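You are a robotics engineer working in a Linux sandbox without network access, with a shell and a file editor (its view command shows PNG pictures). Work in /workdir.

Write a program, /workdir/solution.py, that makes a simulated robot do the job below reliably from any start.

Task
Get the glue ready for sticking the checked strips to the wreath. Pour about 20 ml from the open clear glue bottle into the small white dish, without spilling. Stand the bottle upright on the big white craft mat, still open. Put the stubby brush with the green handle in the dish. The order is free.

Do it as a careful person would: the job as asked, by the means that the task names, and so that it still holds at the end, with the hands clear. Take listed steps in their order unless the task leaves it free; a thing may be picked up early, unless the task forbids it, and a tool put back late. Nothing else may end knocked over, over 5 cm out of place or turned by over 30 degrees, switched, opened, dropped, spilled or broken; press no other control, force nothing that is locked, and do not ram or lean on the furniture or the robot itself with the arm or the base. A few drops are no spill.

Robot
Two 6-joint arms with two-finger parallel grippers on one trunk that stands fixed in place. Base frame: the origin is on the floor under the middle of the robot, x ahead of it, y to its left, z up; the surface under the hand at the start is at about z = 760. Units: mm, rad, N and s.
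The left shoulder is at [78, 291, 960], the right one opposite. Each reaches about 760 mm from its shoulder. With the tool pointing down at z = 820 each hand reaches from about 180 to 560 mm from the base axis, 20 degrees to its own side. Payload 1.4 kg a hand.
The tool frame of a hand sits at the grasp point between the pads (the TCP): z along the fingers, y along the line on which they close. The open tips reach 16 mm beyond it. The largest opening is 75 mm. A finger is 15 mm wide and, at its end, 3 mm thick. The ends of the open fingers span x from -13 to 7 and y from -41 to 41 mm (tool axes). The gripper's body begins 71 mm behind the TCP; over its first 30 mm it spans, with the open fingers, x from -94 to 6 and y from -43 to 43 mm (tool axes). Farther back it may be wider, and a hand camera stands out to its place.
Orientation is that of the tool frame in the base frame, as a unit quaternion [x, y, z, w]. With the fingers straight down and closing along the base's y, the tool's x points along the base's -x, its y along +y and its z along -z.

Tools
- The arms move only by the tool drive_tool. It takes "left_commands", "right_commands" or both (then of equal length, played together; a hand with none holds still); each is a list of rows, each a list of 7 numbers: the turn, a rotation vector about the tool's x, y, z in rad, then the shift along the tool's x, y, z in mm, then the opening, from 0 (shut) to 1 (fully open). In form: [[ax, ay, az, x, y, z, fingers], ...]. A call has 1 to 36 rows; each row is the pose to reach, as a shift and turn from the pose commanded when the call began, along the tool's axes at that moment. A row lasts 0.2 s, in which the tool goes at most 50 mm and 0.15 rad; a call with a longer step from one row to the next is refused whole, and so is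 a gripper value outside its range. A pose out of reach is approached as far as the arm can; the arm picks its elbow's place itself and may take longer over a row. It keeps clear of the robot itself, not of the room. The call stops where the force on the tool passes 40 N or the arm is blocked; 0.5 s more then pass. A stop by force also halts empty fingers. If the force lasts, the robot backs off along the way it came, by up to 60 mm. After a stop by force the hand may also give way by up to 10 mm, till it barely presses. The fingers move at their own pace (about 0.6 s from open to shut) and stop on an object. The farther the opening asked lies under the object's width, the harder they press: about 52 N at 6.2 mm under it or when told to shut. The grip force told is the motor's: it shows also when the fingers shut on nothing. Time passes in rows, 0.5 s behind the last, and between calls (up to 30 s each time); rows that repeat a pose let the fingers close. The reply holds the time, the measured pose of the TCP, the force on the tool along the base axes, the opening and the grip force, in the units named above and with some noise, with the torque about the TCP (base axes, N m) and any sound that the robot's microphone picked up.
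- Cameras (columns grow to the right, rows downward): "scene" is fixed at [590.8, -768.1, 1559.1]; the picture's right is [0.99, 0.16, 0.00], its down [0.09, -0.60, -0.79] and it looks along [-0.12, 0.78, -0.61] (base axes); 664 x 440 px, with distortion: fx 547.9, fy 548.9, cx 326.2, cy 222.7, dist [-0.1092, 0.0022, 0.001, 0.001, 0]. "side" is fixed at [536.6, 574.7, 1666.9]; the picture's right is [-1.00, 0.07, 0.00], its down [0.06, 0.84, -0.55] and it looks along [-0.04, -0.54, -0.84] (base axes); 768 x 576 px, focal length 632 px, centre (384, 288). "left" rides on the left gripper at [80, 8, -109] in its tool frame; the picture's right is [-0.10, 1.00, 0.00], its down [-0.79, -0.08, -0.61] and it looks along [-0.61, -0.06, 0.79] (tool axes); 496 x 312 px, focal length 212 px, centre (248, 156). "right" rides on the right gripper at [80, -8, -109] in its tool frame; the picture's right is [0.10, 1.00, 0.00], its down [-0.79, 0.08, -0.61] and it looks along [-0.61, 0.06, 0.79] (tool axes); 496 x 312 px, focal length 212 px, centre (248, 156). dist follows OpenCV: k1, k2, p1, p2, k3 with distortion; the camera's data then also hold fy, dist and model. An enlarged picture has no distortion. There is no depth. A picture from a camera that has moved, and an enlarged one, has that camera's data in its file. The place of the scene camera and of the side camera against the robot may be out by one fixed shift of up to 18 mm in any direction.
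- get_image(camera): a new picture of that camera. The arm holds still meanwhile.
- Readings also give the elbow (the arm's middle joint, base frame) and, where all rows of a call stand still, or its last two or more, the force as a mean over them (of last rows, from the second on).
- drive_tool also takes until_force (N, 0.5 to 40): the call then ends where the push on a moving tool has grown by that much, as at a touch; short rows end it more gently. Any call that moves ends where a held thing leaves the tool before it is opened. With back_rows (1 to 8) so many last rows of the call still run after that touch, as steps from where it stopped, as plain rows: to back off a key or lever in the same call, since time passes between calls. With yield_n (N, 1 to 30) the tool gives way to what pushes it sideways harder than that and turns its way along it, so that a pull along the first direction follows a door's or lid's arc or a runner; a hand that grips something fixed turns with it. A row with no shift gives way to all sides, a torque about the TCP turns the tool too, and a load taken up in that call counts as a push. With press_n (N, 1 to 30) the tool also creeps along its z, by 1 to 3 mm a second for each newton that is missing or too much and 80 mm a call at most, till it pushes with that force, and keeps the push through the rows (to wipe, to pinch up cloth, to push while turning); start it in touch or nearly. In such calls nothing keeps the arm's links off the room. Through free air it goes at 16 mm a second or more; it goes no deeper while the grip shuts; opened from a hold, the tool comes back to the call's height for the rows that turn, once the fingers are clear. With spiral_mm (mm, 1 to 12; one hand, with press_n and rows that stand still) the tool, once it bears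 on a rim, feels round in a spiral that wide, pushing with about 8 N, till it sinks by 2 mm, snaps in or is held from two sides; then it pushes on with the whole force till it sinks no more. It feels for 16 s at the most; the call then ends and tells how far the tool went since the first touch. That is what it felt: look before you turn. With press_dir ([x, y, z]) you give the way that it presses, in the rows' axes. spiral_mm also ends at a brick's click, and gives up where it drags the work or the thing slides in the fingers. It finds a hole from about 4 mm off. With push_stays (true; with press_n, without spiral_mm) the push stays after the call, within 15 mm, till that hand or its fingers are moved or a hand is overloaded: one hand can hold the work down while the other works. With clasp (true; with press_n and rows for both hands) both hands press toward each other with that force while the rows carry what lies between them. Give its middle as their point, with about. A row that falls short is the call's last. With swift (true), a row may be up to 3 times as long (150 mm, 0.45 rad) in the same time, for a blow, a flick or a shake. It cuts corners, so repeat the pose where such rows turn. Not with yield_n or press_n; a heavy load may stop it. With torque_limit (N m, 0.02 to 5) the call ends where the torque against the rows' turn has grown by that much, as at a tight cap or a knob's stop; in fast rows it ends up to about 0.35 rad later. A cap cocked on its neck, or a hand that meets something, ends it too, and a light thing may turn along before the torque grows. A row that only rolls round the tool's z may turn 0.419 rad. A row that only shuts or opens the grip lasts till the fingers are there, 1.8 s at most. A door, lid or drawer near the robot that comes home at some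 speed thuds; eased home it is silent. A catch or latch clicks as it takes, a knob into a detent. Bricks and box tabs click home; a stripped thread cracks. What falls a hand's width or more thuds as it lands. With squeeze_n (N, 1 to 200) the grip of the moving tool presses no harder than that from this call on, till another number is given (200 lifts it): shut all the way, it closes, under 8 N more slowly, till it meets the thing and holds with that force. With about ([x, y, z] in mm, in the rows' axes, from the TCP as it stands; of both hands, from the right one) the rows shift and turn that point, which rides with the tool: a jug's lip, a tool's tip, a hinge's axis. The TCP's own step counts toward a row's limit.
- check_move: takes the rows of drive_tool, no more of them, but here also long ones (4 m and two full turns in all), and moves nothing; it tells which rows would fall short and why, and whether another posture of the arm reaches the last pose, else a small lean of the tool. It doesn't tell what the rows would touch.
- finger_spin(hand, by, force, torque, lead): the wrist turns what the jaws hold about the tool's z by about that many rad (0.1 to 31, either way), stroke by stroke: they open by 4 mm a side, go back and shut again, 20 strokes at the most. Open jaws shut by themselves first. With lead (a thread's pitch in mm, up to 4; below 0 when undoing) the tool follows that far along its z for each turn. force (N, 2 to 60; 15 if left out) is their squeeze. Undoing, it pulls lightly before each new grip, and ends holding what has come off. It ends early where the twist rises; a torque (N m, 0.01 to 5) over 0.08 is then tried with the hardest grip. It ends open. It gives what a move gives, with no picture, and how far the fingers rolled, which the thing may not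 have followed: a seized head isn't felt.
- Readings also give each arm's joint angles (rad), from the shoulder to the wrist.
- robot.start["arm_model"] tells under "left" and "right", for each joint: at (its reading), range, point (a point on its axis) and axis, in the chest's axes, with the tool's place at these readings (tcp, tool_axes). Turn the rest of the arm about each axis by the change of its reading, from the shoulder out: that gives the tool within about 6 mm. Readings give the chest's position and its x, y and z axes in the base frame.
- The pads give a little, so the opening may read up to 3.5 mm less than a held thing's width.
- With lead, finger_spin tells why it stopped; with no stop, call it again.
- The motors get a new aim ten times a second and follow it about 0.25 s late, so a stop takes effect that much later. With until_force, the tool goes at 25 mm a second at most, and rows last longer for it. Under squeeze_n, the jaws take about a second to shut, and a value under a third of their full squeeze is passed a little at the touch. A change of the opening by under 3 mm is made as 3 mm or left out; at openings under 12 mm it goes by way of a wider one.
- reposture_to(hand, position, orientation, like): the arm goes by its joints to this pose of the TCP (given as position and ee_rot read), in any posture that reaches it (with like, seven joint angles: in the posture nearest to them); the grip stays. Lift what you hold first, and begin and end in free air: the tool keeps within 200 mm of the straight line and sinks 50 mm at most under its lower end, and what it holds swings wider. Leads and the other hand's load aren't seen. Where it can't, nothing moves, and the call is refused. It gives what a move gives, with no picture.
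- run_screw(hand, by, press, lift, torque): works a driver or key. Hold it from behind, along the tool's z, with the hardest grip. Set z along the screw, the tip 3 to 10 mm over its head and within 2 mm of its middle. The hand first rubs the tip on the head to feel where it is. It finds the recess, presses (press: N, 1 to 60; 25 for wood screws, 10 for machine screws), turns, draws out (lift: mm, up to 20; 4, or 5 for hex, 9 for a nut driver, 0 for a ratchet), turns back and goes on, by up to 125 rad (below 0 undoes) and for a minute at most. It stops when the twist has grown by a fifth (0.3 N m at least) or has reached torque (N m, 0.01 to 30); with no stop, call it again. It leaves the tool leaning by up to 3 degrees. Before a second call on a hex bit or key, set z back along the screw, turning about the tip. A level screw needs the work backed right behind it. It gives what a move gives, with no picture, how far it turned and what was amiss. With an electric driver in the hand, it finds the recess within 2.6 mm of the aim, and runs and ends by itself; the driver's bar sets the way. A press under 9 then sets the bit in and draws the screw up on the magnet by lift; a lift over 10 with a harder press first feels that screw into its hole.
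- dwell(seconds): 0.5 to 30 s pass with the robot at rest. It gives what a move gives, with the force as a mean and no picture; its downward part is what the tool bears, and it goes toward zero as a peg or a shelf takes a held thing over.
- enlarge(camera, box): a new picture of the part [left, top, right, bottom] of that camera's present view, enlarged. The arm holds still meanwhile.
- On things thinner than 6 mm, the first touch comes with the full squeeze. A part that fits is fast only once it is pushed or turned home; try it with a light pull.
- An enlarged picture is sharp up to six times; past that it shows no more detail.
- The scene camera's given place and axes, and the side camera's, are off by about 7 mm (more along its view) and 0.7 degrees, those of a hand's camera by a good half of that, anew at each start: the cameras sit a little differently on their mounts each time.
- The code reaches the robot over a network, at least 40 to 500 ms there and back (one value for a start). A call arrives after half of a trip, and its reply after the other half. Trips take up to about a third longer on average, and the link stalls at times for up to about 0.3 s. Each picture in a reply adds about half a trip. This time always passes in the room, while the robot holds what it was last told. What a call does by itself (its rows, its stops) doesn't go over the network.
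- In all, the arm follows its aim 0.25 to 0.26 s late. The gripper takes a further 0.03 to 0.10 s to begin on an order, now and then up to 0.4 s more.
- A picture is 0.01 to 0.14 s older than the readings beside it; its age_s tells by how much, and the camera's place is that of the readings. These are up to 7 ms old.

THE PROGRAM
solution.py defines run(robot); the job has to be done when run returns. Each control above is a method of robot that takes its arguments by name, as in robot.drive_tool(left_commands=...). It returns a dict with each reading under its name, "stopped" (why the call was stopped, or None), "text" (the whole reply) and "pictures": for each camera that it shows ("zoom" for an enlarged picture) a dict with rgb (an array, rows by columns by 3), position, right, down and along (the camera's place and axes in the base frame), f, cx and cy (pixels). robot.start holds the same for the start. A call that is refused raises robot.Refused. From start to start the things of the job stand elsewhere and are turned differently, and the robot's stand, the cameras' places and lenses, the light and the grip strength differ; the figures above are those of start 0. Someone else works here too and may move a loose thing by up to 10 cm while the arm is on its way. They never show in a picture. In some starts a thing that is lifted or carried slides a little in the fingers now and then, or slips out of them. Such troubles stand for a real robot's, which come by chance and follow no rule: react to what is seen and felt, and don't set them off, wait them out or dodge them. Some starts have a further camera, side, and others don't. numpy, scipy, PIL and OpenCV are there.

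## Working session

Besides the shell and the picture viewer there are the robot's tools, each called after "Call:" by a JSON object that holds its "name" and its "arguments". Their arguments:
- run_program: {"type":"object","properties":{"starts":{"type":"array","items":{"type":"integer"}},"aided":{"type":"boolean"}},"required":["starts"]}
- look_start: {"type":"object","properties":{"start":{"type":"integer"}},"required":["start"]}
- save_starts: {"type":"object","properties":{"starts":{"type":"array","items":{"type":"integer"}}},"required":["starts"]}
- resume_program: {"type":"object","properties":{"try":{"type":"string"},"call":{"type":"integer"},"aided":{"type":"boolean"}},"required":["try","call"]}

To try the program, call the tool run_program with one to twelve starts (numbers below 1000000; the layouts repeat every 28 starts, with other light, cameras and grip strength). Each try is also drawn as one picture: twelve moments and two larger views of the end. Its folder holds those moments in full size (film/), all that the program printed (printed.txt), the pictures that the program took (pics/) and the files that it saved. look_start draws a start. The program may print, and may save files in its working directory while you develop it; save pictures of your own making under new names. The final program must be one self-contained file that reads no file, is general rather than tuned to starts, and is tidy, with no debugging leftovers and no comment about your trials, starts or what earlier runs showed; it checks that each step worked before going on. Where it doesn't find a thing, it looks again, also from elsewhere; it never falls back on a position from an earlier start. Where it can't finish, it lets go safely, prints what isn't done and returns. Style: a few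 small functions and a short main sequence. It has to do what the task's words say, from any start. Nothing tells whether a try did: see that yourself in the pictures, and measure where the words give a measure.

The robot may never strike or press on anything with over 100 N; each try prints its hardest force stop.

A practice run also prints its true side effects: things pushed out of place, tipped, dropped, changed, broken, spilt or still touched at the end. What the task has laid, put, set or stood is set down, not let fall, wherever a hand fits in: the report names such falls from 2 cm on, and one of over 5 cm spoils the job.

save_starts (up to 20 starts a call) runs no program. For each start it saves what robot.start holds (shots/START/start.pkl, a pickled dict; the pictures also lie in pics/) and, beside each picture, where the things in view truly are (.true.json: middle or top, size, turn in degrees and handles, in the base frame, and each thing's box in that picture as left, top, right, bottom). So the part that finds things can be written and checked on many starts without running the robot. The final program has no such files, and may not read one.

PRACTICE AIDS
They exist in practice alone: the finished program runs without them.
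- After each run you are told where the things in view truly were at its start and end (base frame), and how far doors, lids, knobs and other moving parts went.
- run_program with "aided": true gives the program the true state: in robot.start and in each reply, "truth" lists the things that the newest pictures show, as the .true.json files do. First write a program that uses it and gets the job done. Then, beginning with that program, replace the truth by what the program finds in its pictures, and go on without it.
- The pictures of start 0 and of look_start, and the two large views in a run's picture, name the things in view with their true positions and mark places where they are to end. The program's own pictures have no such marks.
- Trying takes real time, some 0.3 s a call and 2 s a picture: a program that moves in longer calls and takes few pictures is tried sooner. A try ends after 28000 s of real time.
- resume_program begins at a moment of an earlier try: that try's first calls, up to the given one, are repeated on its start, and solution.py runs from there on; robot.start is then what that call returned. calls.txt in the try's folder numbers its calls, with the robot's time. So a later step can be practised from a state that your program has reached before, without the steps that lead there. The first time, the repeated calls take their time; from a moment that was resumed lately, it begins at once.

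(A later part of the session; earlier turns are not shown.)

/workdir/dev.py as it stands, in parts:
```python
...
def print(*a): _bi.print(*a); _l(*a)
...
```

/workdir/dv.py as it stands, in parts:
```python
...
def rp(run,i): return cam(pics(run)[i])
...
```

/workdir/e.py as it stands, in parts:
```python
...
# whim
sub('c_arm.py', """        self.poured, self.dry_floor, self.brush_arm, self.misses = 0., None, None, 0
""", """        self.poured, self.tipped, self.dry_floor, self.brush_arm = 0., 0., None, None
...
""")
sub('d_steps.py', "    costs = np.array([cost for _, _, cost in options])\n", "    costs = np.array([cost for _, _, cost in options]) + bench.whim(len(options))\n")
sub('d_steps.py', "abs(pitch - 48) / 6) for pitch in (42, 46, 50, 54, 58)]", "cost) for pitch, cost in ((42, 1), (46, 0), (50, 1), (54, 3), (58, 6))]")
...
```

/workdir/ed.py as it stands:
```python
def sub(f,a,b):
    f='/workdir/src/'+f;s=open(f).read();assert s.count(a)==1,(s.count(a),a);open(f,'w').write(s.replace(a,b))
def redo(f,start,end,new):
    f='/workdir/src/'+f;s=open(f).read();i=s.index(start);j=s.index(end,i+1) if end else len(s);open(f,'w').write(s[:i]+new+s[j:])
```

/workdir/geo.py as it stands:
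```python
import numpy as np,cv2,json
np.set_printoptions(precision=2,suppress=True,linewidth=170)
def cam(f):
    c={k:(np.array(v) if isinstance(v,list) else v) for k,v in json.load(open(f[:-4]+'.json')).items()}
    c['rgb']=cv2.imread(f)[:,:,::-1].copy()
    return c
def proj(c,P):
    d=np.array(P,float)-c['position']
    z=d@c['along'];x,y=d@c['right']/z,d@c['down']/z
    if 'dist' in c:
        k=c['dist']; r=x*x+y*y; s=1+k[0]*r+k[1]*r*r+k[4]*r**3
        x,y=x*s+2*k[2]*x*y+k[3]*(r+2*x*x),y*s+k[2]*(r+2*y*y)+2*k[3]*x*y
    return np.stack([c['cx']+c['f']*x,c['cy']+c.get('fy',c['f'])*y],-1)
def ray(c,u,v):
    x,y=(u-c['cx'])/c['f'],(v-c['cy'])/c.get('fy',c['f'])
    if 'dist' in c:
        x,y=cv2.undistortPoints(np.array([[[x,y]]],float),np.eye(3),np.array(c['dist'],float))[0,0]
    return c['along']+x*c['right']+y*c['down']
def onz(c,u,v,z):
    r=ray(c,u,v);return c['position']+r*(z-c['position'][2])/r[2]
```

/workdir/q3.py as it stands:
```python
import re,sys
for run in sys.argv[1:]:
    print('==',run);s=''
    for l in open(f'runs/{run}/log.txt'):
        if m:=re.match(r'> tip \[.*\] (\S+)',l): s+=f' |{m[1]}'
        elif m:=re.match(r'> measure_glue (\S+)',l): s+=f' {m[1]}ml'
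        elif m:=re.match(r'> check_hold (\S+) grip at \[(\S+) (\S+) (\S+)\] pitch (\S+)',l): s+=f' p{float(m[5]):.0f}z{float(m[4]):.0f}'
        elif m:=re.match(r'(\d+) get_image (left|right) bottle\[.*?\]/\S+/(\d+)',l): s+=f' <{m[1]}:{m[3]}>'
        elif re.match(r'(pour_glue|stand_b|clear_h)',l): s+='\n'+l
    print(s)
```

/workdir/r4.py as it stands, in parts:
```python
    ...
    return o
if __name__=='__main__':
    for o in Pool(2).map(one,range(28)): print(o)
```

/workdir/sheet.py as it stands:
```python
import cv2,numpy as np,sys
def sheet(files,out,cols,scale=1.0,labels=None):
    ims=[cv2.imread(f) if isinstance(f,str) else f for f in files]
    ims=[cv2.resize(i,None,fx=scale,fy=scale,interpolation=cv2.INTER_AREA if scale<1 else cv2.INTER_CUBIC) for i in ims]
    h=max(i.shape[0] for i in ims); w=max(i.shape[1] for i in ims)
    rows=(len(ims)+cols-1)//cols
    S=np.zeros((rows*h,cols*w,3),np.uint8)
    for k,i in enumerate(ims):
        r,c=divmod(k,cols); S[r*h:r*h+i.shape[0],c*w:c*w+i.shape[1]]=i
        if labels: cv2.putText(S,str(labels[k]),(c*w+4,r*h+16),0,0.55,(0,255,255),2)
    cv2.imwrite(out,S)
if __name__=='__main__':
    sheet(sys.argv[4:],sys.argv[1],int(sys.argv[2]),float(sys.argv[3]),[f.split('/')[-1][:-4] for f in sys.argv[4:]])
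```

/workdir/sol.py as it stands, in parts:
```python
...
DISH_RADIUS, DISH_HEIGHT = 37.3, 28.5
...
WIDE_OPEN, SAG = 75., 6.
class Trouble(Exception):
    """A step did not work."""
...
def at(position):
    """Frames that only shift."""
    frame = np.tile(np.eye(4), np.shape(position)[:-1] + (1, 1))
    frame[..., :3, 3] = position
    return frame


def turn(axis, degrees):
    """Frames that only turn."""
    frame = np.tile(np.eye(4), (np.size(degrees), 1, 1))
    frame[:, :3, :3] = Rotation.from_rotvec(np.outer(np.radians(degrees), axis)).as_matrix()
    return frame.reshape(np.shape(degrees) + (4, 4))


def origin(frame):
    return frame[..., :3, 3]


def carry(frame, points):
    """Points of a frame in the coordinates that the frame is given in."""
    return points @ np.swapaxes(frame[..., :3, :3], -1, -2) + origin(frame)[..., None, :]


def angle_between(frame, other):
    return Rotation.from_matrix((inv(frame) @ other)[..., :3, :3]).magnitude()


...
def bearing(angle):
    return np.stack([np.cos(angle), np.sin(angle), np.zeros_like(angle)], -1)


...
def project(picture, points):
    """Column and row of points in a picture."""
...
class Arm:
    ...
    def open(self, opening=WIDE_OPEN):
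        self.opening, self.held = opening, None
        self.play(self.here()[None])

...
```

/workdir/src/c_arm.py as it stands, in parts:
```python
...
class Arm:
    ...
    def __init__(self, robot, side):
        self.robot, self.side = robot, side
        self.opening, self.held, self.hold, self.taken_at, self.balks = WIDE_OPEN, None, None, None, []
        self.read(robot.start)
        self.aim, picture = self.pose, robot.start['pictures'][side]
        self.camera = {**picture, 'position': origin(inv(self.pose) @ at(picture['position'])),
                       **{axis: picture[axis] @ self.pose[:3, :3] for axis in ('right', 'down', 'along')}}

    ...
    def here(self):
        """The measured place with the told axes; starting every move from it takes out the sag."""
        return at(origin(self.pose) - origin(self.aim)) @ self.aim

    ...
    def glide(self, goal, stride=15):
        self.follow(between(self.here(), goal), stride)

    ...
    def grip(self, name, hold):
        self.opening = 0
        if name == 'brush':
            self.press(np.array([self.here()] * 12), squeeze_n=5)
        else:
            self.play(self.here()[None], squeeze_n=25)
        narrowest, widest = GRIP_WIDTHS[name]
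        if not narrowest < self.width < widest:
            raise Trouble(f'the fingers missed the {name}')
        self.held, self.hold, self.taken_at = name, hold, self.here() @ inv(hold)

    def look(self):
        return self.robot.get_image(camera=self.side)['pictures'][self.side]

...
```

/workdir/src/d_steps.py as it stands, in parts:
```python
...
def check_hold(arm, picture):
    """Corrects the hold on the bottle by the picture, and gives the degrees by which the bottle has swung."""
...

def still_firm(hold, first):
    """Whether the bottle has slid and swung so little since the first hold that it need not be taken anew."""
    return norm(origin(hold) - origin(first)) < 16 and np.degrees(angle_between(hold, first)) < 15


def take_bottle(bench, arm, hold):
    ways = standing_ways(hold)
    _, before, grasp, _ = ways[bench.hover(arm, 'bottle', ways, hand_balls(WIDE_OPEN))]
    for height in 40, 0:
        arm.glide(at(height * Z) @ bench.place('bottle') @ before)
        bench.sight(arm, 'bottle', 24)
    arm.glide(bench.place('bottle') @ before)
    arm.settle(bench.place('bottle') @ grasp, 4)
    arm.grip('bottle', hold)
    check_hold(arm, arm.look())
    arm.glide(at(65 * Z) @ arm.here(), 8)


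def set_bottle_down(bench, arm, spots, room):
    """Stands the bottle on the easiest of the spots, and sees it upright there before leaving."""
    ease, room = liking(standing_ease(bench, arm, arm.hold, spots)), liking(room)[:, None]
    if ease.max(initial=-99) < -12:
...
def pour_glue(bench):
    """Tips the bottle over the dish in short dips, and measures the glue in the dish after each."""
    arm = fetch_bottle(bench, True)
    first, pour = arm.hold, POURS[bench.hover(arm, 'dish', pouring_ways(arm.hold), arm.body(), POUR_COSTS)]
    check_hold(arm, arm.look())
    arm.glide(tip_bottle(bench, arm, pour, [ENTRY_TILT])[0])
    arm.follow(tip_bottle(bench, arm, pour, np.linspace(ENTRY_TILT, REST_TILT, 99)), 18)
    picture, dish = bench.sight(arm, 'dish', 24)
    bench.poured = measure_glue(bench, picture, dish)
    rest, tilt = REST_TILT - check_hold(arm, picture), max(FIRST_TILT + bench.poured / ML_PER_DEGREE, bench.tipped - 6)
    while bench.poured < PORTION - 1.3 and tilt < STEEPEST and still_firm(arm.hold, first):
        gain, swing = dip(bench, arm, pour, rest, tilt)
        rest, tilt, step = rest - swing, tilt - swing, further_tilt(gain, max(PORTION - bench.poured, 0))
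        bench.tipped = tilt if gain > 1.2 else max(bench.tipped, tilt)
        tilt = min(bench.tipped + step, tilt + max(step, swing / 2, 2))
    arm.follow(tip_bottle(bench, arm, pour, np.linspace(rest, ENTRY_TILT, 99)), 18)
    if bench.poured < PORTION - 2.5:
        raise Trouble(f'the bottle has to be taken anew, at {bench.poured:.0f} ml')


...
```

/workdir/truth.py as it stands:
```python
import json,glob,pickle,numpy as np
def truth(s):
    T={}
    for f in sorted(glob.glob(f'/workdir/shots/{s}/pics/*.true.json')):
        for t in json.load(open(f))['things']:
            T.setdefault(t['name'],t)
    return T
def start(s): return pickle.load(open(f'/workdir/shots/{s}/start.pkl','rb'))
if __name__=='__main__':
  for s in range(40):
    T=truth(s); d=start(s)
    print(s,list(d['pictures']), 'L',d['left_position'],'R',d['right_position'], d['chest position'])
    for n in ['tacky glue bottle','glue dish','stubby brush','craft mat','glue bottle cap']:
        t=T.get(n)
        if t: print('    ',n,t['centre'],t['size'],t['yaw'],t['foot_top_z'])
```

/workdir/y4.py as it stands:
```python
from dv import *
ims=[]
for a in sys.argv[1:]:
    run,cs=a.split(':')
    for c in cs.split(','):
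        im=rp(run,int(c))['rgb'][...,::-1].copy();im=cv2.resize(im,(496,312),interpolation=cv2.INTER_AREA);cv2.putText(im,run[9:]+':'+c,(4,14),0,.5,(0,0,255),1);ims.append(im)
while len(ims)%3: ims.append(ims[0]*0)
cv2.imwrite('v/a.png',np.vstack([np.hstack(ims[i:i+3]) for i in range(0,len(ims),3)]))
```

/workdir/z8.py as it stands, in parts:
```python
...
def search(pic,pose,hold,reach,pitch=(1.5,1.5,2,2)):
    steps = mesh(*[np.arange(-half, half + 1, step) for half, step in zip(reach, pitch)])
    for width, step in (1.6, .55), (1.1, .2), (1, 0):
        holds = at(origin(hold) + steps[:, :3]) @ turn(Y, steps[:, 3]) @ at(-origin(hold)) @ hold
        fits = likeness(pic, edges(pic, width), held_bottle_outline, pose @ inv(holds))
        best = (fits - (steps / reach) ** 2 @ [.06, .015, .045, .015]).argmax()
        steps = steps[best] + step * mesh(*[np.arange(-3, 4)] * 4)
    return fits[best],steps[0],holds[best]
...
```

View /workdir/runs/033_start222/film.png

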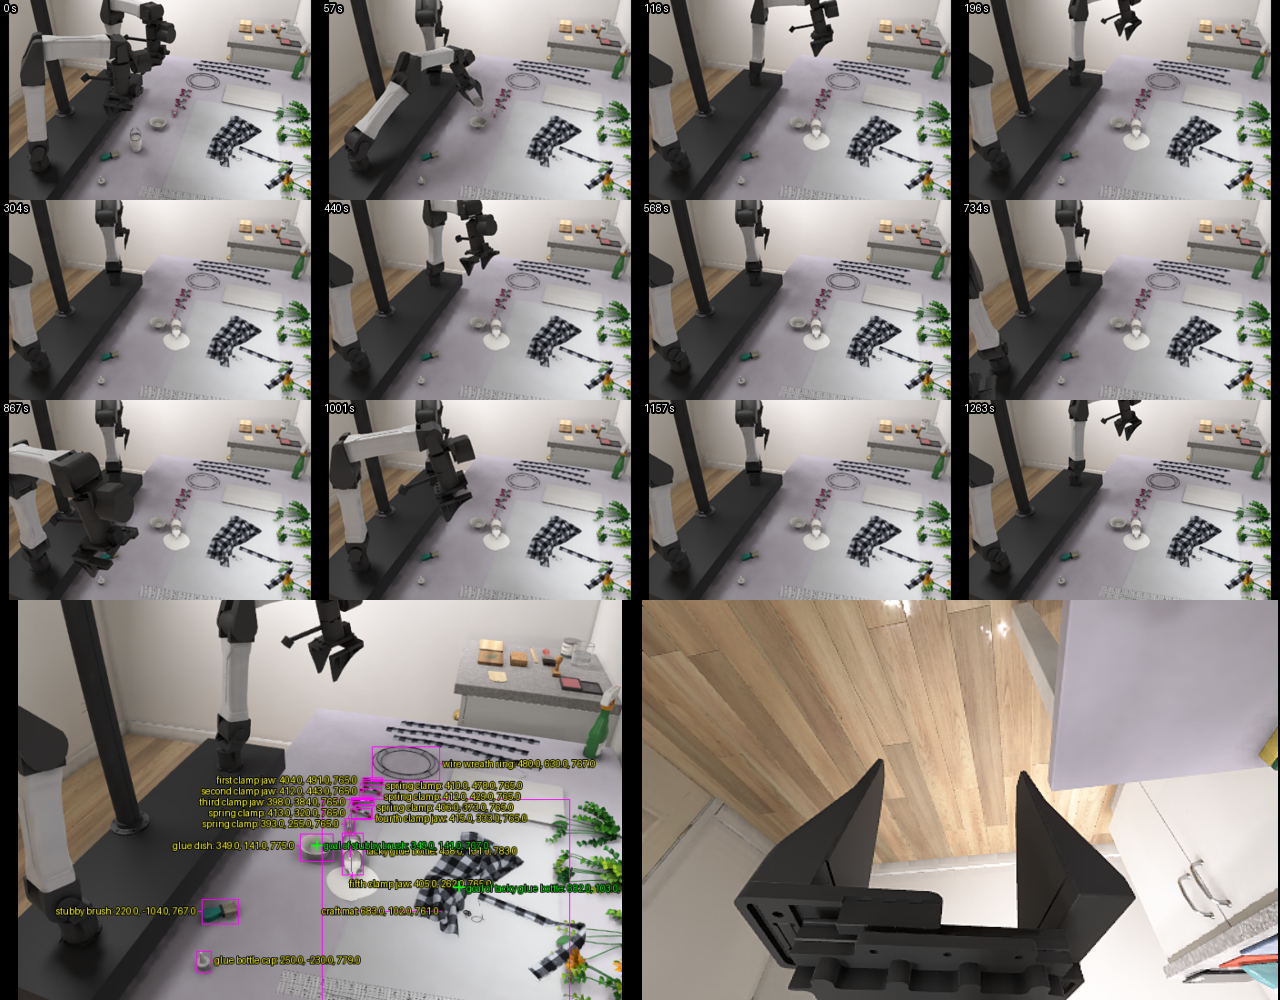

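```bash
cd /workdir; python3 y4.py 033_start222:9,14,18,21,22,25; cat > s2.py <<'E'
import glob,re,sys
for f in sorted(glob.glob('runs/02[4-9]_*/log.txt')+glob.glob('runs/03*/log.txt')):
    seq=None;out=[]
    for l in open(f):
        m=re.search(r' w ([\d.]+)',l)
        if 'squee=25' in l: seq=[float(m[1])];hs=[];continue
        if seq is None: continue
        h=re.search(r'check_hold (\S+) grip at \[(.*)\] pitch (\S+)',l)
        if h: hs.append(h[2].split()+[h[3]])
        if m:
            w=float(m[1])
            if w>60 or w<30 or abs(w-50)<1:
                ws=seq
                if seq[0]-min(seq)>.95 or w<30: print(f[5:-8],seq[0],'min',min(seq),'n',len(seq),'DROP' if w<30 else '',hs[0] if hs else '',hs[-1] if hs else '')
                seq=None
            else: seq.append(w)
E
python3 s2.py; grep -c squee=25 runs/02[4-9]_*/log.txt runs/03*/log.txt | awk -F: '{s+=$2} END {print s}'
```

```text
026_start70 45.2 min 44.1 n 23  ['-11.9', '1.3', '59.5', '48.2'] ['-13.7', '-0.7', '63.9', '40.4']
026_start74 44.8 min 43.7 n 21  ['-1.1', '-0.4', '71.', '56.4'] ['-3.6', '1.1', '73.7', '62.4']
028_start14 45.2 min 45.2 n 1 DROP ['-0.5', '3.3', '67.8', '53.1'] ['-0.5', '3.3', '67.8', '53.1']
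028_start60 45.2 min 44.0 n 20  ['1.3', '-0.4', '66.2', '49.4'] ['0.1', '-0.3', '66.8', '51.9']
028_start74 44.8 min 43.7 n 11  ['1.1', '0.6', '65.1', '60.8'] ['1.5', '-0.5', '89.2', '64.0']
028_start78 44.9 min 43.7 n 22  ['2.2', '-2.7', '50.1', '57.3'] ['1.', '-2.1', '51.5', '62.0']
029_start102 44.1 min 44.1 n 2 DROP ['1.1', '1.3', '68.4', '51.0'] ['1.1', '1.3', '68.4', '51.0']
029_start102 44.8 min 40.7 n 2 DROP ['-1.1', '1.8', '68.', '52.6'] ['-1.1', '1.8', '68.', '52.6']
029_start105 43.4 min 37.4 n 19 DROP ['1.1', '4.3', '70.2', '27.3'] ['22.2', '4.2', '73.8', '37.4']
029_start87 44.8 min 43.5 n 24  ['-5.2', '-2.', '66.5', '50.2'] ['-11.4', '-1.4', '69.5', '55.2']
029_start94 45.5 min 43.8 n 29  ['-1.1', '-0.6', '66.5', '59.1'] ['-3.9', '-2.3', '73.9', '79.4']
032_start105 43.7 min 43.7 n 1 DROP ['0.', '0.', '70.', '90.0'] ['0.', '0.', '70.', '90.0']
032_start105 44.6 min 43.4 n 25  ['-6.2', '1.7', '64.7', '45.3'] ['-11.9', '-0.8', '66.', '57.7']
032_start126 42.8 min 40.3 n 6  ['7.3', '-7.5', '71.', '44.6'] ['18.1', '-9.', '70.5', '54.2']
032_start131 44.8 min 43.6 n 6  ['-2.4', '1.9', '79.', '26.1'] ['-0.9', '2.8', '82.5', '22.7']
032_start87 44.0 min 42.9 n 6  ['-6.6', '-6.2', '75.5', '26.9'] ['6.2', '-4.5', '79.8', '26.0']
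032_start87 45.1 min 43.7 n 24  ['-1.3', '-1.9', '67.9', '43.4'] ['-2.6', '-1.7', '70.2', '48.8']
032_start94 45.1 min 43.8 n 25  ['-0.5', '-0.6', '66.2', '58.6'] ['-2.3', '-2.2', '77.', '75.7']
032_start94 45.1 min 43.8 n 22  ['-1.7', '-0.8', '65.2', '59.5'] ['2.2', '-2.5', '71.9', '64.4']
033_start204 44.2 min 44.2 n 1 DROP ['7.', '1.8', '68.2', '57.5'] ['7.', '1.8', '68.2', '57.5']
033_start214 44.8 min 43.5 n 7  ['-8.7', '4.7', '49.8', '90.4'] ['-8.7', '4.7', '49.8', '90.4']
033_start222 44.5 min 41.8 n 8 DROP ['-2.3', '-1.8', '68.5', '45.3'] ['-5.8', '-6.8', '83.', '55.8']
033_start227 45.1 min 43.7 n 22  ['-2.', '1.3', '68.2', '43.6'] ['-2.3', '2.2', '71.5', '61.3']
033_start227 45.1 min 44.0 n 21  ['-3.9', '1.5', '64.2', '43.9'] ['-5.5', '0.9', '66.3', '45.9']
112
```

View /workdir/v/a.png

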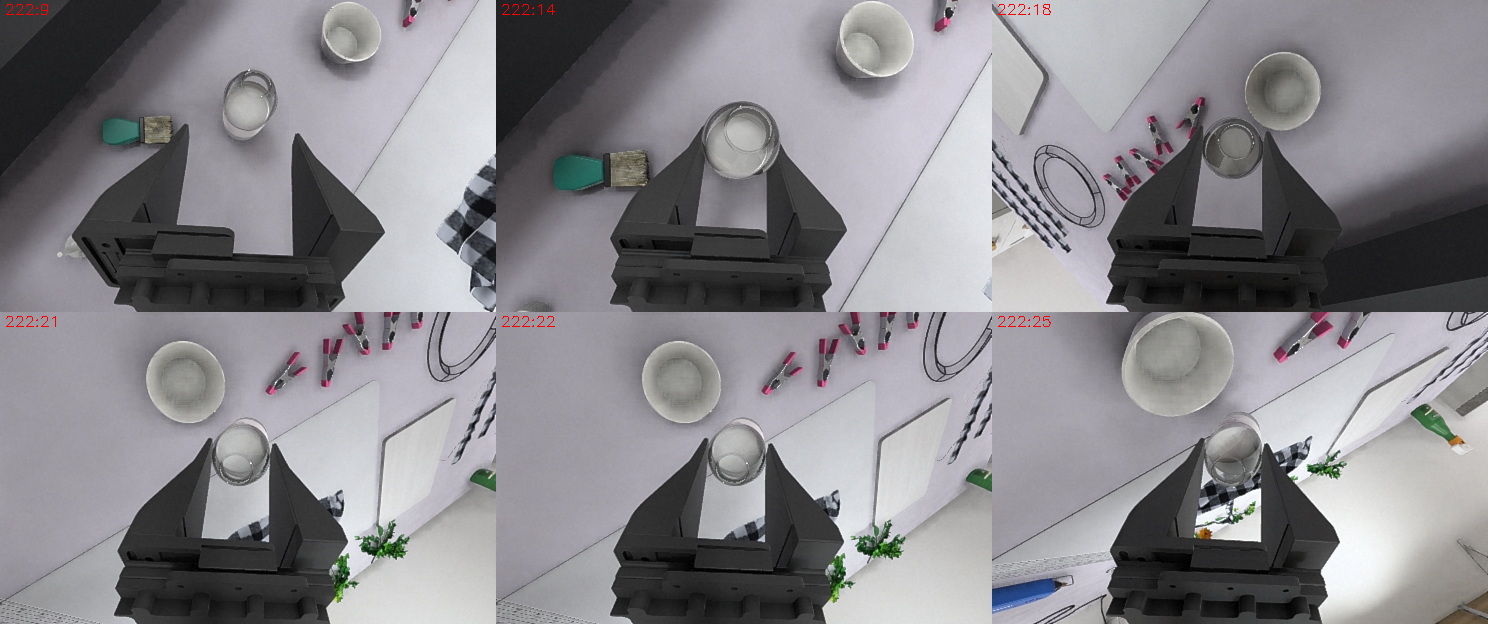

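```bash
cd /workdir; grep -v "^> offset" runs/032_start126/log.txt | grep -A32 -m1 "squee=25" | cut -c1-170; python3 q3.py 032_start126; grep -v "^> offset" runs/029_start102/log.txt | grep -B3 -A3 "left the fingers" | cut -c1-200
```

```text
17 t47 l 1r [474 -152 851] F [2 -3 1] w 42.8 squee=25 err [2 -2 2] 0.6d
18 get_image left bottle[461 -131 819]/-110/2
> check_hold 2.6 grip at [7.3 -7.5 71.] pitch 44.6
19 t51 l 9r [470 -146 889] F [0 0 -4] w 42.8 err [-4 6 -27] 2.6d
20 t56 l 18r [339 232 930] F [3 -1 0] w 40.3 err [3 -4 18] 1.5d
21 get_image left bottle[318 244 907]/-112/10
> check_hold 9.6 grip at [18.1 -9. 70.5] pitch 54.2
22 t60 l 8r [339 228 881] F [-5 2 -2] w 40.3 err [-3 1 0] 0.9d
23 t64 l 18r [345 227 837] F [-2 1 5] w 40.3 press=3 err [6 -2 -44] 0.3d
24 t69 l 18r [348 225 838] F [-1 0 6] w 40.3 press=3 err [2 -1 0] 0.9d
25 t70 l 1r [348 226 836] F [-1 1 4] w 74.9 err [0 0 -1] 0.7d
26 t73 l 9r [315 253 881] F [1 -1 -2] w 74.9 err [-6 1 -10] 0.9d
27 t76 l 10r [296 280 1016] F [-4 0 -3] w 74.9 err [2 0 3] 0.4d
28 get_image left bottle[316 242 818]/-112/0
> locate bottle 1.01 [349.7 259.9 767.5] lean[-6.1 -2.2] yaw-0
29 t81 l 14r [192 487 999] F [-2 -2 -2] w 74.9 err [0 1 4] 0.8d
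30 t85 l 13r [-11 511 976] F [0 1 2] w 74.9 err [1 0 -1] 0.6d
31 get_image scene
> locate bottle 0.82 [314. 248. 760.] yaw0
> locate dish 1.14 [350. 76. 760.] yaw0
> find_mat 1.29 [784. 112. 760.] yaw90
> plan_bottle left pitch 46 camup True None
32 t94 l 14r [308 318 953] F [-4 -1 1] w 74.9 err [0 0 -1] 0.9d
33 get_image left
> locate bottle 0.71 [303.5 253. 762.1] lean[-4.4 1.1] yaw0
> hover bottle left 36 ease [28.8 68.7 13. 71.2]
34 t98 l 3r [299 302 916] F [-2 0 2] w 74.9 err [1 3 1] 0.7d
35 get_image left
> locate bottle 0.71 [299.3 247.6 756.3] lean[-3.2 0.7] yaw0
36 t101 l 4r [295 292 869] F [-1 2 2] w 74.9 err [-1 -1 0] 0.8d
37 get_image left
> locate bottle 0.69 [293.9 242.7 754.8] lean[-2.3 1.9] yaw0
38 t104 l 1r [290 289 866] F [0 0 1] w 74.9 err [-1 -1 -2] 0.5d
== 032_start126
 <18:2> p45z71 <21:10> p54z70 <28:0> <41:5> p45z67 <45:34> <47:34> <48:34> p50z71 <51:63> 0.0ml p49z72 |76.0 0.0ml p49z72 |78.6 0.2ml p49z73 |80.7 0.0ml p49z72 |83.3 0.2ml p49z72 |85.9 0.0ml p49z72 |88.4 2.1ml p49z72 |89.5 4.0ml p49z72 |90.6 4.0ml p49z71 |93.4 14.4ml p49z72 |93.9 17.9ml p50z71 |93.5 17.9ml p51z71 |94.2 <87:61> 20.3ml p51z71 <91:5> p51z70 <98:0>
> check_hold -3.0 grip at [1.1 1.3 68.4] pitch 51.0
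71 t158 r 9r [396 -312 883] F [-1 -1 -2] w 44.5 err [-6 2 -12] 1.5d
72 t160 r 17r [394 -310 886] F [0 0 0] w 20.5 stopped in row 1 (right hand): the held thing left the tool; the commanded pose is now the measured one err [66 -54 -40] 68.7d
pour_glue: the bottle left the fingers
73 t162 r 1r [394 -310 886] F [-1 -1 0] w 49.4 err [0 0 0] 0.1d
74 t164 r 5r [394 -310 934] F [1 0 -2] w 49.4 err [-1 1 -6] 0.7d
75 t167 r 15r [-10 -512 976] F [3 2 -3] w 49.4 err [2 -1 -1] 0.9d
--
> check_hold 2.7 grip at [-1.1 1.8 68.] pitch 52.6
88 t196 r 9r [378 -303 885] F [-1 0 -4] w 40.7 err [-3 2 -8] 1.2d
89 t202 r 20r [377 -223 919] F [-1 -1 0] w 0.0 stopped in row 18 (right hand): the held thing left the tool; the commanded pose is now the measured one err [6 -9 7] 9.2d
pour_glue: the bottle left the fingers
90 t204 r 1r [377 -222 918] F [0 0 0] w 49.8 err [0 0 0] 0.0d
91 t205 r 2r [375 -223 934] F [0 -1 -2] w 49.8 err [-2 0 -6] 0.9d
92 t209 r 17r [-7 -514 982] F [0 -4 3] w 49.8 err [4 -4 5] 0.5d
```

```bash
cd /workdir; cat runs/02[4-9]_*/log.txt runs/03*/log.txt | grep "^> gauge" | awk '{print $4}' | sort -n | uniq -c | awk '$2>3{printf "%s:%s ", $2,$1}'; echo; grep -B4 "measure_glue" runs/033_start215/log.txt | grep -E "get_image|locate|gauge" | paste - - - | cut -c1-200; cat y3.py; ls q*.py; head -30 q3.py
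```

```text
3.2:11 3.7:7 4.2:9 4.6:9 5.1:7 5.6:9 6.0:8 6.5:3 7.0:8 7.5:2 8.0:3 8.5:5 9.0:6 9.5:7 10.1:7 10.6:9 11.1:5 11.7:13 12.2:17 12.7:18 13.3:19 13.9:35 14.4:33 15.0:18 15.6:11 16.1:15 16.4:1 16.7:34 17.3:27 17.9:17 18.5:20 19.1:15 19.7:14 20.3:10 21.0:9 21.6:3 22.2:5 22.9:2 23.5:3 24.2:1 25.5:1 
49 get_image left	> locate dish 1.19 [504.5 21.9 765.8] lean[1.2 -0.1] yaw0	> gauge -0.07 0.0
52 get_image left	> locate dish 1.19 [504.7 21.5 765.3] lean[0.7 0.9] yaw-0	> gauge -0.08 0.0
55 get_image left	> locate dish 1.19 [504.7 21.7 765.1] lean[0.7 1.3] yaw-0	> gauge -0.01 0.0
58 get_image left	> locate dish 1.17 [505.1 22. 764.8] lean[0.3 1.5] yaw-0	> gauge -0.01 0.0
61 get_image left	> locate dish 1.16 [504.7 21.5 765.5] lean[1. 1.7] yaw-0	> gauge 0.03 0.0
64 get_image left	> locate dish 1.18 [505. 21.3 765.2] lean[0.8 1.7] yaw-0	> gauge 0.21 0.0
67 get_image left	> locate dish 1.18 [504.9 21.5 765.] lean[1. 1.9] yaw-0	> gauge 0.34 9.0
70 get_image left	> locate dish 1.19 [504.4 21.6 765.] lean[1.3 0.] yaw-0	> gauge 0.35 13.9
73 get_image left	> locate dish 1.14 [505. 21.9 765.] lean[0.1 2.9] yaw-0	> gauge 0.33 12.7
76 get_image left	> locate dish 1.23 [505.2 21.8 765.1] lean[0.3 1.8] yaw-0	> gauge 0.32 15.0
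79 get_image left	> locate dish 1.21 [505.9 22. 764.3] lean[-0.8 3.4] yaw0	> gauge 0.32 23.5
from dv import *
import re
def level(pic,guess):
    F,sc=locate(pic,bottle_outline,guess,(40,40,0))
    e=(inv(F)@[*pic['position'],1])[:3];a=np.arctan2(e[1],e[0])
    hs=np.arange(20,78,.1)
    im=sample(shades(pic,1),project(pic,carry(F,(21.6*bearing(a+np.radians(np.arange(165,195,1.)))[None]+hs[:,None,None]*Z).reshape(-1,3)))).reshape(len(hs),-1,3)
    p=np.median(im,1)
    g=ndimage.gaussian_filter1d(p[:,1],8);m=hs>63;band=hs[m][g[m].argmin()]
    el=np.arctan2(e[2]-66,norm(e[:2]));near=66-44*np.tan(el)
    dl=-ndimage.gaussian_filter1d(p[:,0],4,order=1);m=(hs<63)&(hs>max(near+2.5,24))
    return sc,band,hs[m][dl[m].argmax()],dl[m].max()*10
for run in sys.argv[1:]:
    L=open(glob.glob(f'runs/{run}*')[0]+'/log.txt').read()
    Z_=re.findall(r'(\d+) enlarge (\w+) bottle\[([^]]*)\]',L);Z_=Z_[:len(Z_)*2//3]
    print(run,end=': ')
    for c,cm,p in Z_:
        p=np.array(p.split(),float);sc,b,l,g=level(rp(run,int(c)),at([p[0],p[1],TABLE]));print(f'{cm} {l-b:.1f}({g:.2f})',end='  ')
    print()
q1.py
q2.py
q3.py
q4.py
q5.py
q6.py
q7.py
q8.py
q9.py
import re,sys
for run in sys.argv[1:]:
    print('==',run);s=''
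    for l in open(f'runs/{run}/log.txt'):
        if m:=re.match(r'> tip \[.*\] (\S+)',l): s+=f' |{m[1]}'
        elif m:=re.match(r'> measure_glue (\S+)',l): s+=f' {m[1]}ml'
        elif m:=re.match(r'> check_hold (\S+) grip at \[(\S+) (\S+) (\S+)\] pitch (\S+)',l): s+=f' p{float(m[5]):.0f}z{float(m[4]):.0f}'
        elif m:=re.match(r'(\d+) get_image (left|right) bottle\[.*?\]/\S+/(\d+)',l): s+=f' <{m[1]}:{m[3]}>'
        elif re.match(r'(pour_glue|stand_b|clear_h)',l): s+='\n'+l
    print(s)
```

```bash
cd /workdir; cat > s3.py <<'E'
from dv import *
import re
def seq(run):
    out=[];c=None
    for l in open(f'runs/{run}/log.txt'):
        if m:=re.match(r'(\d+) get_image',l): c=int(m[1])
        elif m:=re.match(r'> locate dish \S+ \[(.*)\] lean\[(.*)\]',l): p=np.array(m[1].split(),float);le=np.array(m[2].split(),float)
        elif m:=re.match(r'> gauge (\S+) (\S+)',l): out.append((c,at(p)@turn(Y,le[0])@turn(X,-le[1]),float(m[1]),float(m[2])))
    return out
if __name__=='__main__':
  rows=[]
  for run in sys.argv[1:]:
    ims=[]
    for c,F,w,v in seq(run)[-5:]:
        pic=rp(run,c);u=project(pic,carry(F,np.array([[0,0,14.]])))[0]
        M=np.array([[2.4,0,150-2.4*u[0]],[0,2.4,150-2.4*u[1]]])
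        im=cv2.warpAffine(pic['rgb'][...,::-1].copy(),M,(300,300),flags=cv2.INTER_CUBIC)
        d=np.interp(v,np.cumsum(np.pi*(23+.52*np.arange(0,22,.25))**2*.25)/1000,np.arange(0,22,.25))
        for r,h,col in (DISH_RADIUS,DISH_HEIGHT,(0,0,255)),(23+.52*d,4.5+d,(0,200,0)):
            for q in project(pic,carry(F,r*bearing(np.arange(24)*np.pi/12)+h*Z)): cv2.circle(im,tuple((M@[*q,1]).round().astype(int).tolist()),1,col,-1)
        cv2.putText(im,f'{run[9:]}:{c} {v}',(4,14),0,.5,(0,0,255),1);ims.append(im)
    rows.append(np.hstack(ims))
  cv2.imwrite('v/a.png',np.vstack(rows))
E
python3 s3.py 033_start215 033_start217 033_start227
```

```text
(no output)
```

View /workdir/v/a.png

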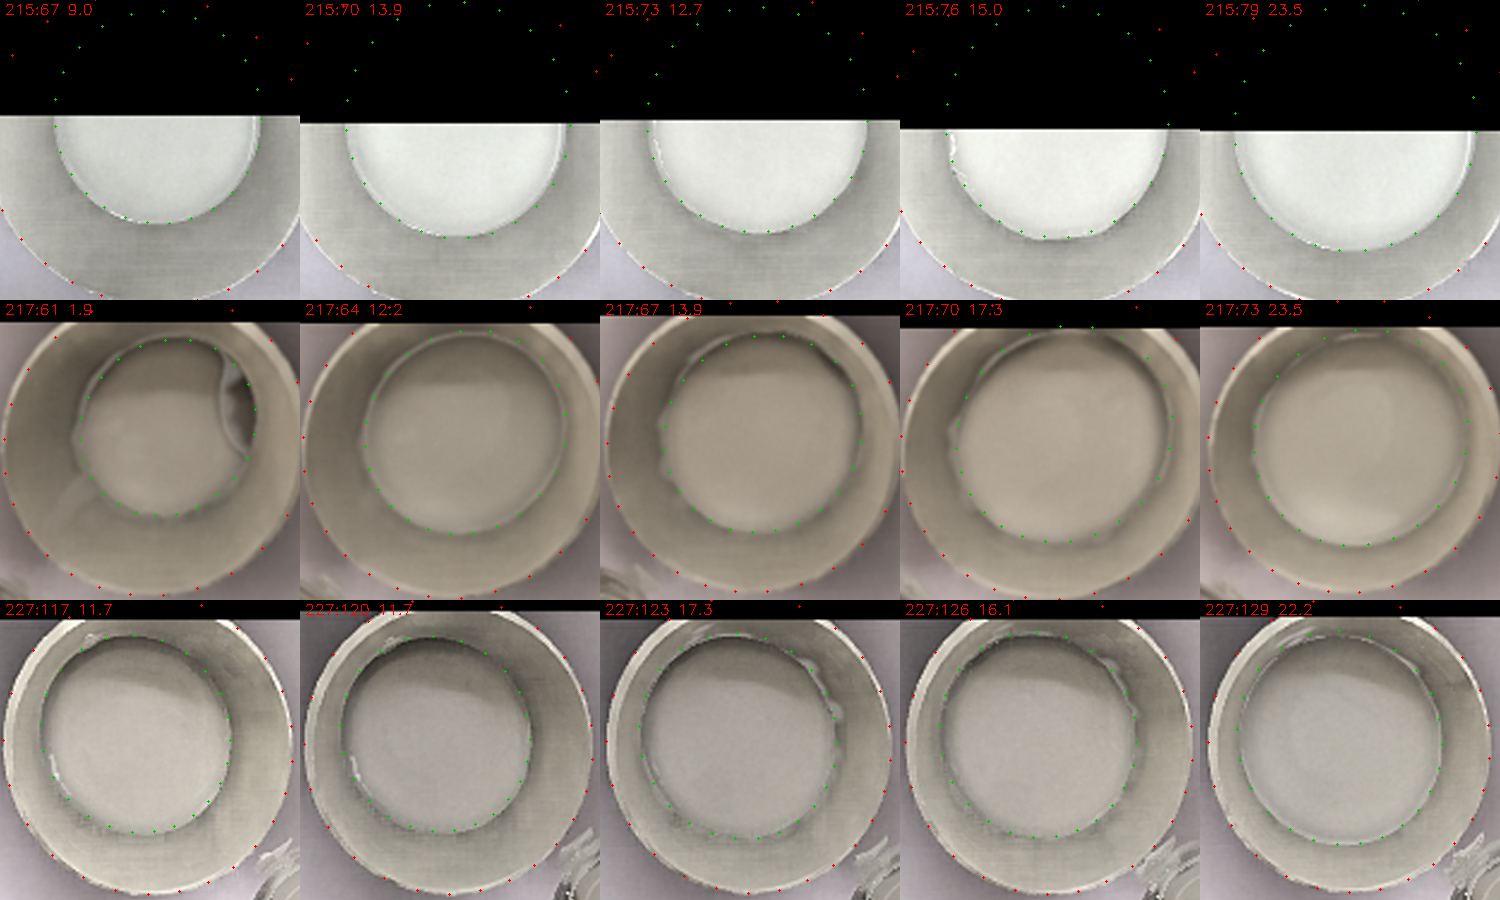

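```bash
cd /workdir; python3 - <<'E'
from ed import *
redo('d_steps.py',"def still_firm","def take_bottle",'''def still_firm(arm, first):
    """Whether the pads are still on the bottle's barrel, and it has slid and swung little since the first hold."""
    on_barrel = not arm.losing_grip() and origin(arm.hold)[2] < 80
    return on_barrel and norm(origin(arm.hold - first)) < 16 and np.degrees(angle_between(arm.hold, first)) < 15


''')
sub('d_steps.py',"""    arm.glide(at(65 * Z) @ arm.here(), 8)


def set_bottle""","""    arm.glide(at(65 * Z) @ arm.here(), 8)
    if arm.losing_grip():
        raise Trouble('the bottle is slipping')


def set_bottle""")
sub('d_steps.py',"""    check_hold(arm, arm.look())
    arm.glide(tip_bottle""","""    check_hold(arm, arm.look())
    if not still_firm(arm, first):
        raise Trouble('the bottle has slid in the fingers')
    arm.glide(tip_bottle""")
sub('d_steps.py',"still_firm(arm.hold, first):","still_firm(arm, first):")
sub('c_arm.py',"""        self.opening, self.held, self.hold, self.taken_at, self.balks = WIDE_OPEN, None, None, None, []
""","""        self.opening, self.balks = WIDE_OPEN, []
        self.held = self.hold = self.taken_at = self.taken_width = None
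""")
sub('c_arm.py',"""        self.held, self.hold, self.taken_at = name, hold, self.here() @ inv(hold)
""","""        self.held, self.hold, self.taken_at, self.taken_width = name, hold, self.here() @ inv(hold), self.width

    def losing_grip(self):
        return self.width < self.taken_width - 1.8
""")
E
./mk.sh; for s in 210 218 204; do grep -v "^> offset" runs/033_start$s/log.txt | grep -B12 -A8 "brush is not where" | grep -E "find_brush|put_brush|get_image" | cut -c1-120; echo; done; grep -h "check_hold" runs/02[4-9]_*/log.txt runs/03*/log.txt | awk '{n++; if ($3=="0.0") z++} END {print n,z}'; grep -h check_hold runs/02[4-9]_*/log.txt runs/03*/log.txt | sed 's/.*\[//; s/\]//' | awk '$5>38 && $5<80 {print int($3)}' | sort -n | uniq -c | awk '{printf "%s:%s ",$2,$1}'
```

```text
93 get_image right
> find_brush 0.93 [392.7 -63.1 766.] yaw126
98 get_image right
> find_brush 0.31 [388. -126.1 762.3] yaw149
put_brush: the brush is not where it was seen
101 get_image scene
> find_brush 0.97 [389. -134. 760.] yaw136
103 get_image right

104 get_image right
> find_brush 0.93 [578.4 -203.7 766.] yaw80
106 get_image right
> find_brush 0.93 [582.8 -207.9 766.] yaw83
110 get_image right
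> find_brush 0.83 [644.7 -174.1 761.2] yaw79
put_brush: the brush is not where it was seen
113 get_image scene
> find_brush 0.93 [638.7 -189.5 760.] yaw83

89 get_image right
> find_brush 0.91 [380. -138.2 766.] yaw139
91 get_image right
> find_brush 0.90 [398. -111.8 766.] yaw140
96 get_image right
> find_brush 0.83 [422.6 -73. 771.9] yaw128
put_brush: the brush is not where it was seen
99 get_image scene
> find_brush 0.90 [438.7 -71.8 760.] yaw125

1150 247
46:1 47:14 48:7 49:1 50:1 51:1 52:1 58:4 59:12 60:23 61:41 62:55 63:74 64:84 65:78 66:99 67:103 68:101 69:65 70:59 71:78 72:58 73:39 74:25 75:27 76:11 77:8 78:2 79:1 80:4 81:2 82:3 83:4 85:1 86:1 87:2 88:1 89:1 90:1 91:1 92:1 93:1 109:1 
```

```bash
cd /workdir; grep -v "^> offset" runs/033_start218/log.txt | sed -n '/^102 /,/^113 /p' | cut -c1-150; grep -v "^> offset" runs/033_start204/log.txt | sed -n '/^87 /,/^99 /p' | cut -c1-150; grep -v "^> offset" runs/033_start210/log.txt | sed -n '/^91 /,/^101 /p' | cut -c1-150; python3 y4.py 033_start218:104,106,110 033_start204:89,91,96
```

```text
102 get_image scene
> find_brush 0.94 [580.8 -229.8 760.] yaw85
> locate dish 1.20 [490. -92. 760.] yaw0
> locate bottle 0.72 [538. 304. 760.] yaw0
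103 t339 r 24r [578 -209 921] F [0 -1 1] w 64.1 err [-2 2 2] 0.7d
104 get_image right
> find_brush 0.93 [578.4 -203.7 766.] yaw80
> hover brush right 65 [0 -7 85 180] ease [28.1 35.8 16.6]
105 t341 r 7r [580 -207 834] F [-7 -1 1] w 64.1 err [4 0 5] 0.8d
106 get_image right
> find_brush 0.93 [582.8 -207.9 766.] yaw83
107 t343 r 3r [581 -209 811] F [-3 0 1] w 64.1 err [0 2 -1] 1.0d
108 t348 r 18r [582 -208 781] F [0 0 5] w 64.1 press=3 err [1 1 -30] 1.0d
109 t352 r 18r [582 -208 781] F [0 0 6] w 64.1 press=3 err [0 0 0] 1.0d
110 get_image right
> find_brush 0.83 [644.7 -174.1 761.2] yaw79
put_brush: the brush is not where it was seen
111 t356 r 14r [577 -208 910] F [-7 0 -2] w 64.1 err [-6 0 -30] 1.3d
112 t361 r 24r [-9 -514 987] F [1 -1 0] w 64.1 err [3 -4 9] 0.3d
113 get_image scene
87 get_image scene
> find_brush 0.96 [393.6 -136.1 760.] yaw139
> locate dish 1.15 [430. 28. 760.] yaw0
> locate bottle 0.73 [558. -136. 760.] yaw0
88 t288 r 20r [395 -136 918] F [-6 -1 0] w 63.8 err [-1 3 -1] 0.4d
89 get_image right
> find_brush 0.91 [380. -138.2 766.] yaw139
> hover brush right 75 [0 0 85 180] ease [47.9 27.1 17.2]
90 t290 r 7r [384 -138 835] F [1 0 1] w 63.8 err [2 2 6] 0.7d
91 get_image right
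> find_brush 0.90 [398. -111.8 766.] yaw140
92 t292 r 4r [398 -117 810] F [-4 -3 1] w 63.8 err [-3 -3 -2] 0.2d
93 t293 r 1r [402 -113 812] F [-5 -2 1] w 63.8 err [2 1 -1] 0.6d
94 t297 r 18r [406 -110 788] F [-1 -2 5] w 63.8 press=3 err [4 3 -23] 1.2d
95 t301 r 18r [407 -110 788] F [-3 -2 6] w 63.8 press=3 err [1 0 0] 1.5d
96 get_image right
> find_brush 0.83 [422.6 -73. 771.9] yaw128
put_brush: the brush is not where it was seen
97 t305 r 13r [401 -113 917] F [0 -1 -2] w 63.8 err [-6 -3 -23] 1.3d
98 t310 r 21r [-9 -510 984] F [-1 -3 3] w 63.8 err [3 0 6] 0.3d
99 get_image scene
91 get_image right
> find_brush 0.77 [386.5 -64. 766.] yaw123
> locate dish 0.00 [363.3 77.8 766.] yaw0
> hover brush right 75 [0 0 85 180] ease [48.2 60.1 20.6]
92 t302 r 7r [392 -68 832] F [3 1 1] w 63.7 err [4 -1 3] 0.7d
93 get_image right
> find_brush 0.93 [392.7 -63.1 766.] yaw126
> locate dish 0.02 [353.5 38.7 766.] yaw0
94 t305 r 3r [392 -66 810] F [-6 -3 1] w 63.7 err [-3 0 -3] 0.5d
95 t306 r 1r [394 -66 812] F [-4 -2 -1] w 63.7 err [0 0 0] 0.5d
96 t310 r 18r [397 -64 778] F [-1 0 5] w 63.7 press=3 err [3 2 -34] 0.8d
97 t314 r 18r [397 -63 778] F [-1 0 6] w 63.7 press=3 err [0 0 0] 0.8d
98 get_image right
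> find_brush 0.31 [388. -126.1 762.3] yaw149
put_brush: the brush is not where it was seen
99 t318 r 14r [393 -66 919] F [-3 -1 -3] w 63.7 err [-4 -3 -21] 1.0d
100 t324 r 23r [-11 -510 984] F [0 -4 2] w 63.7 err [1 1 7] 0.4d
101 get_image scene
```

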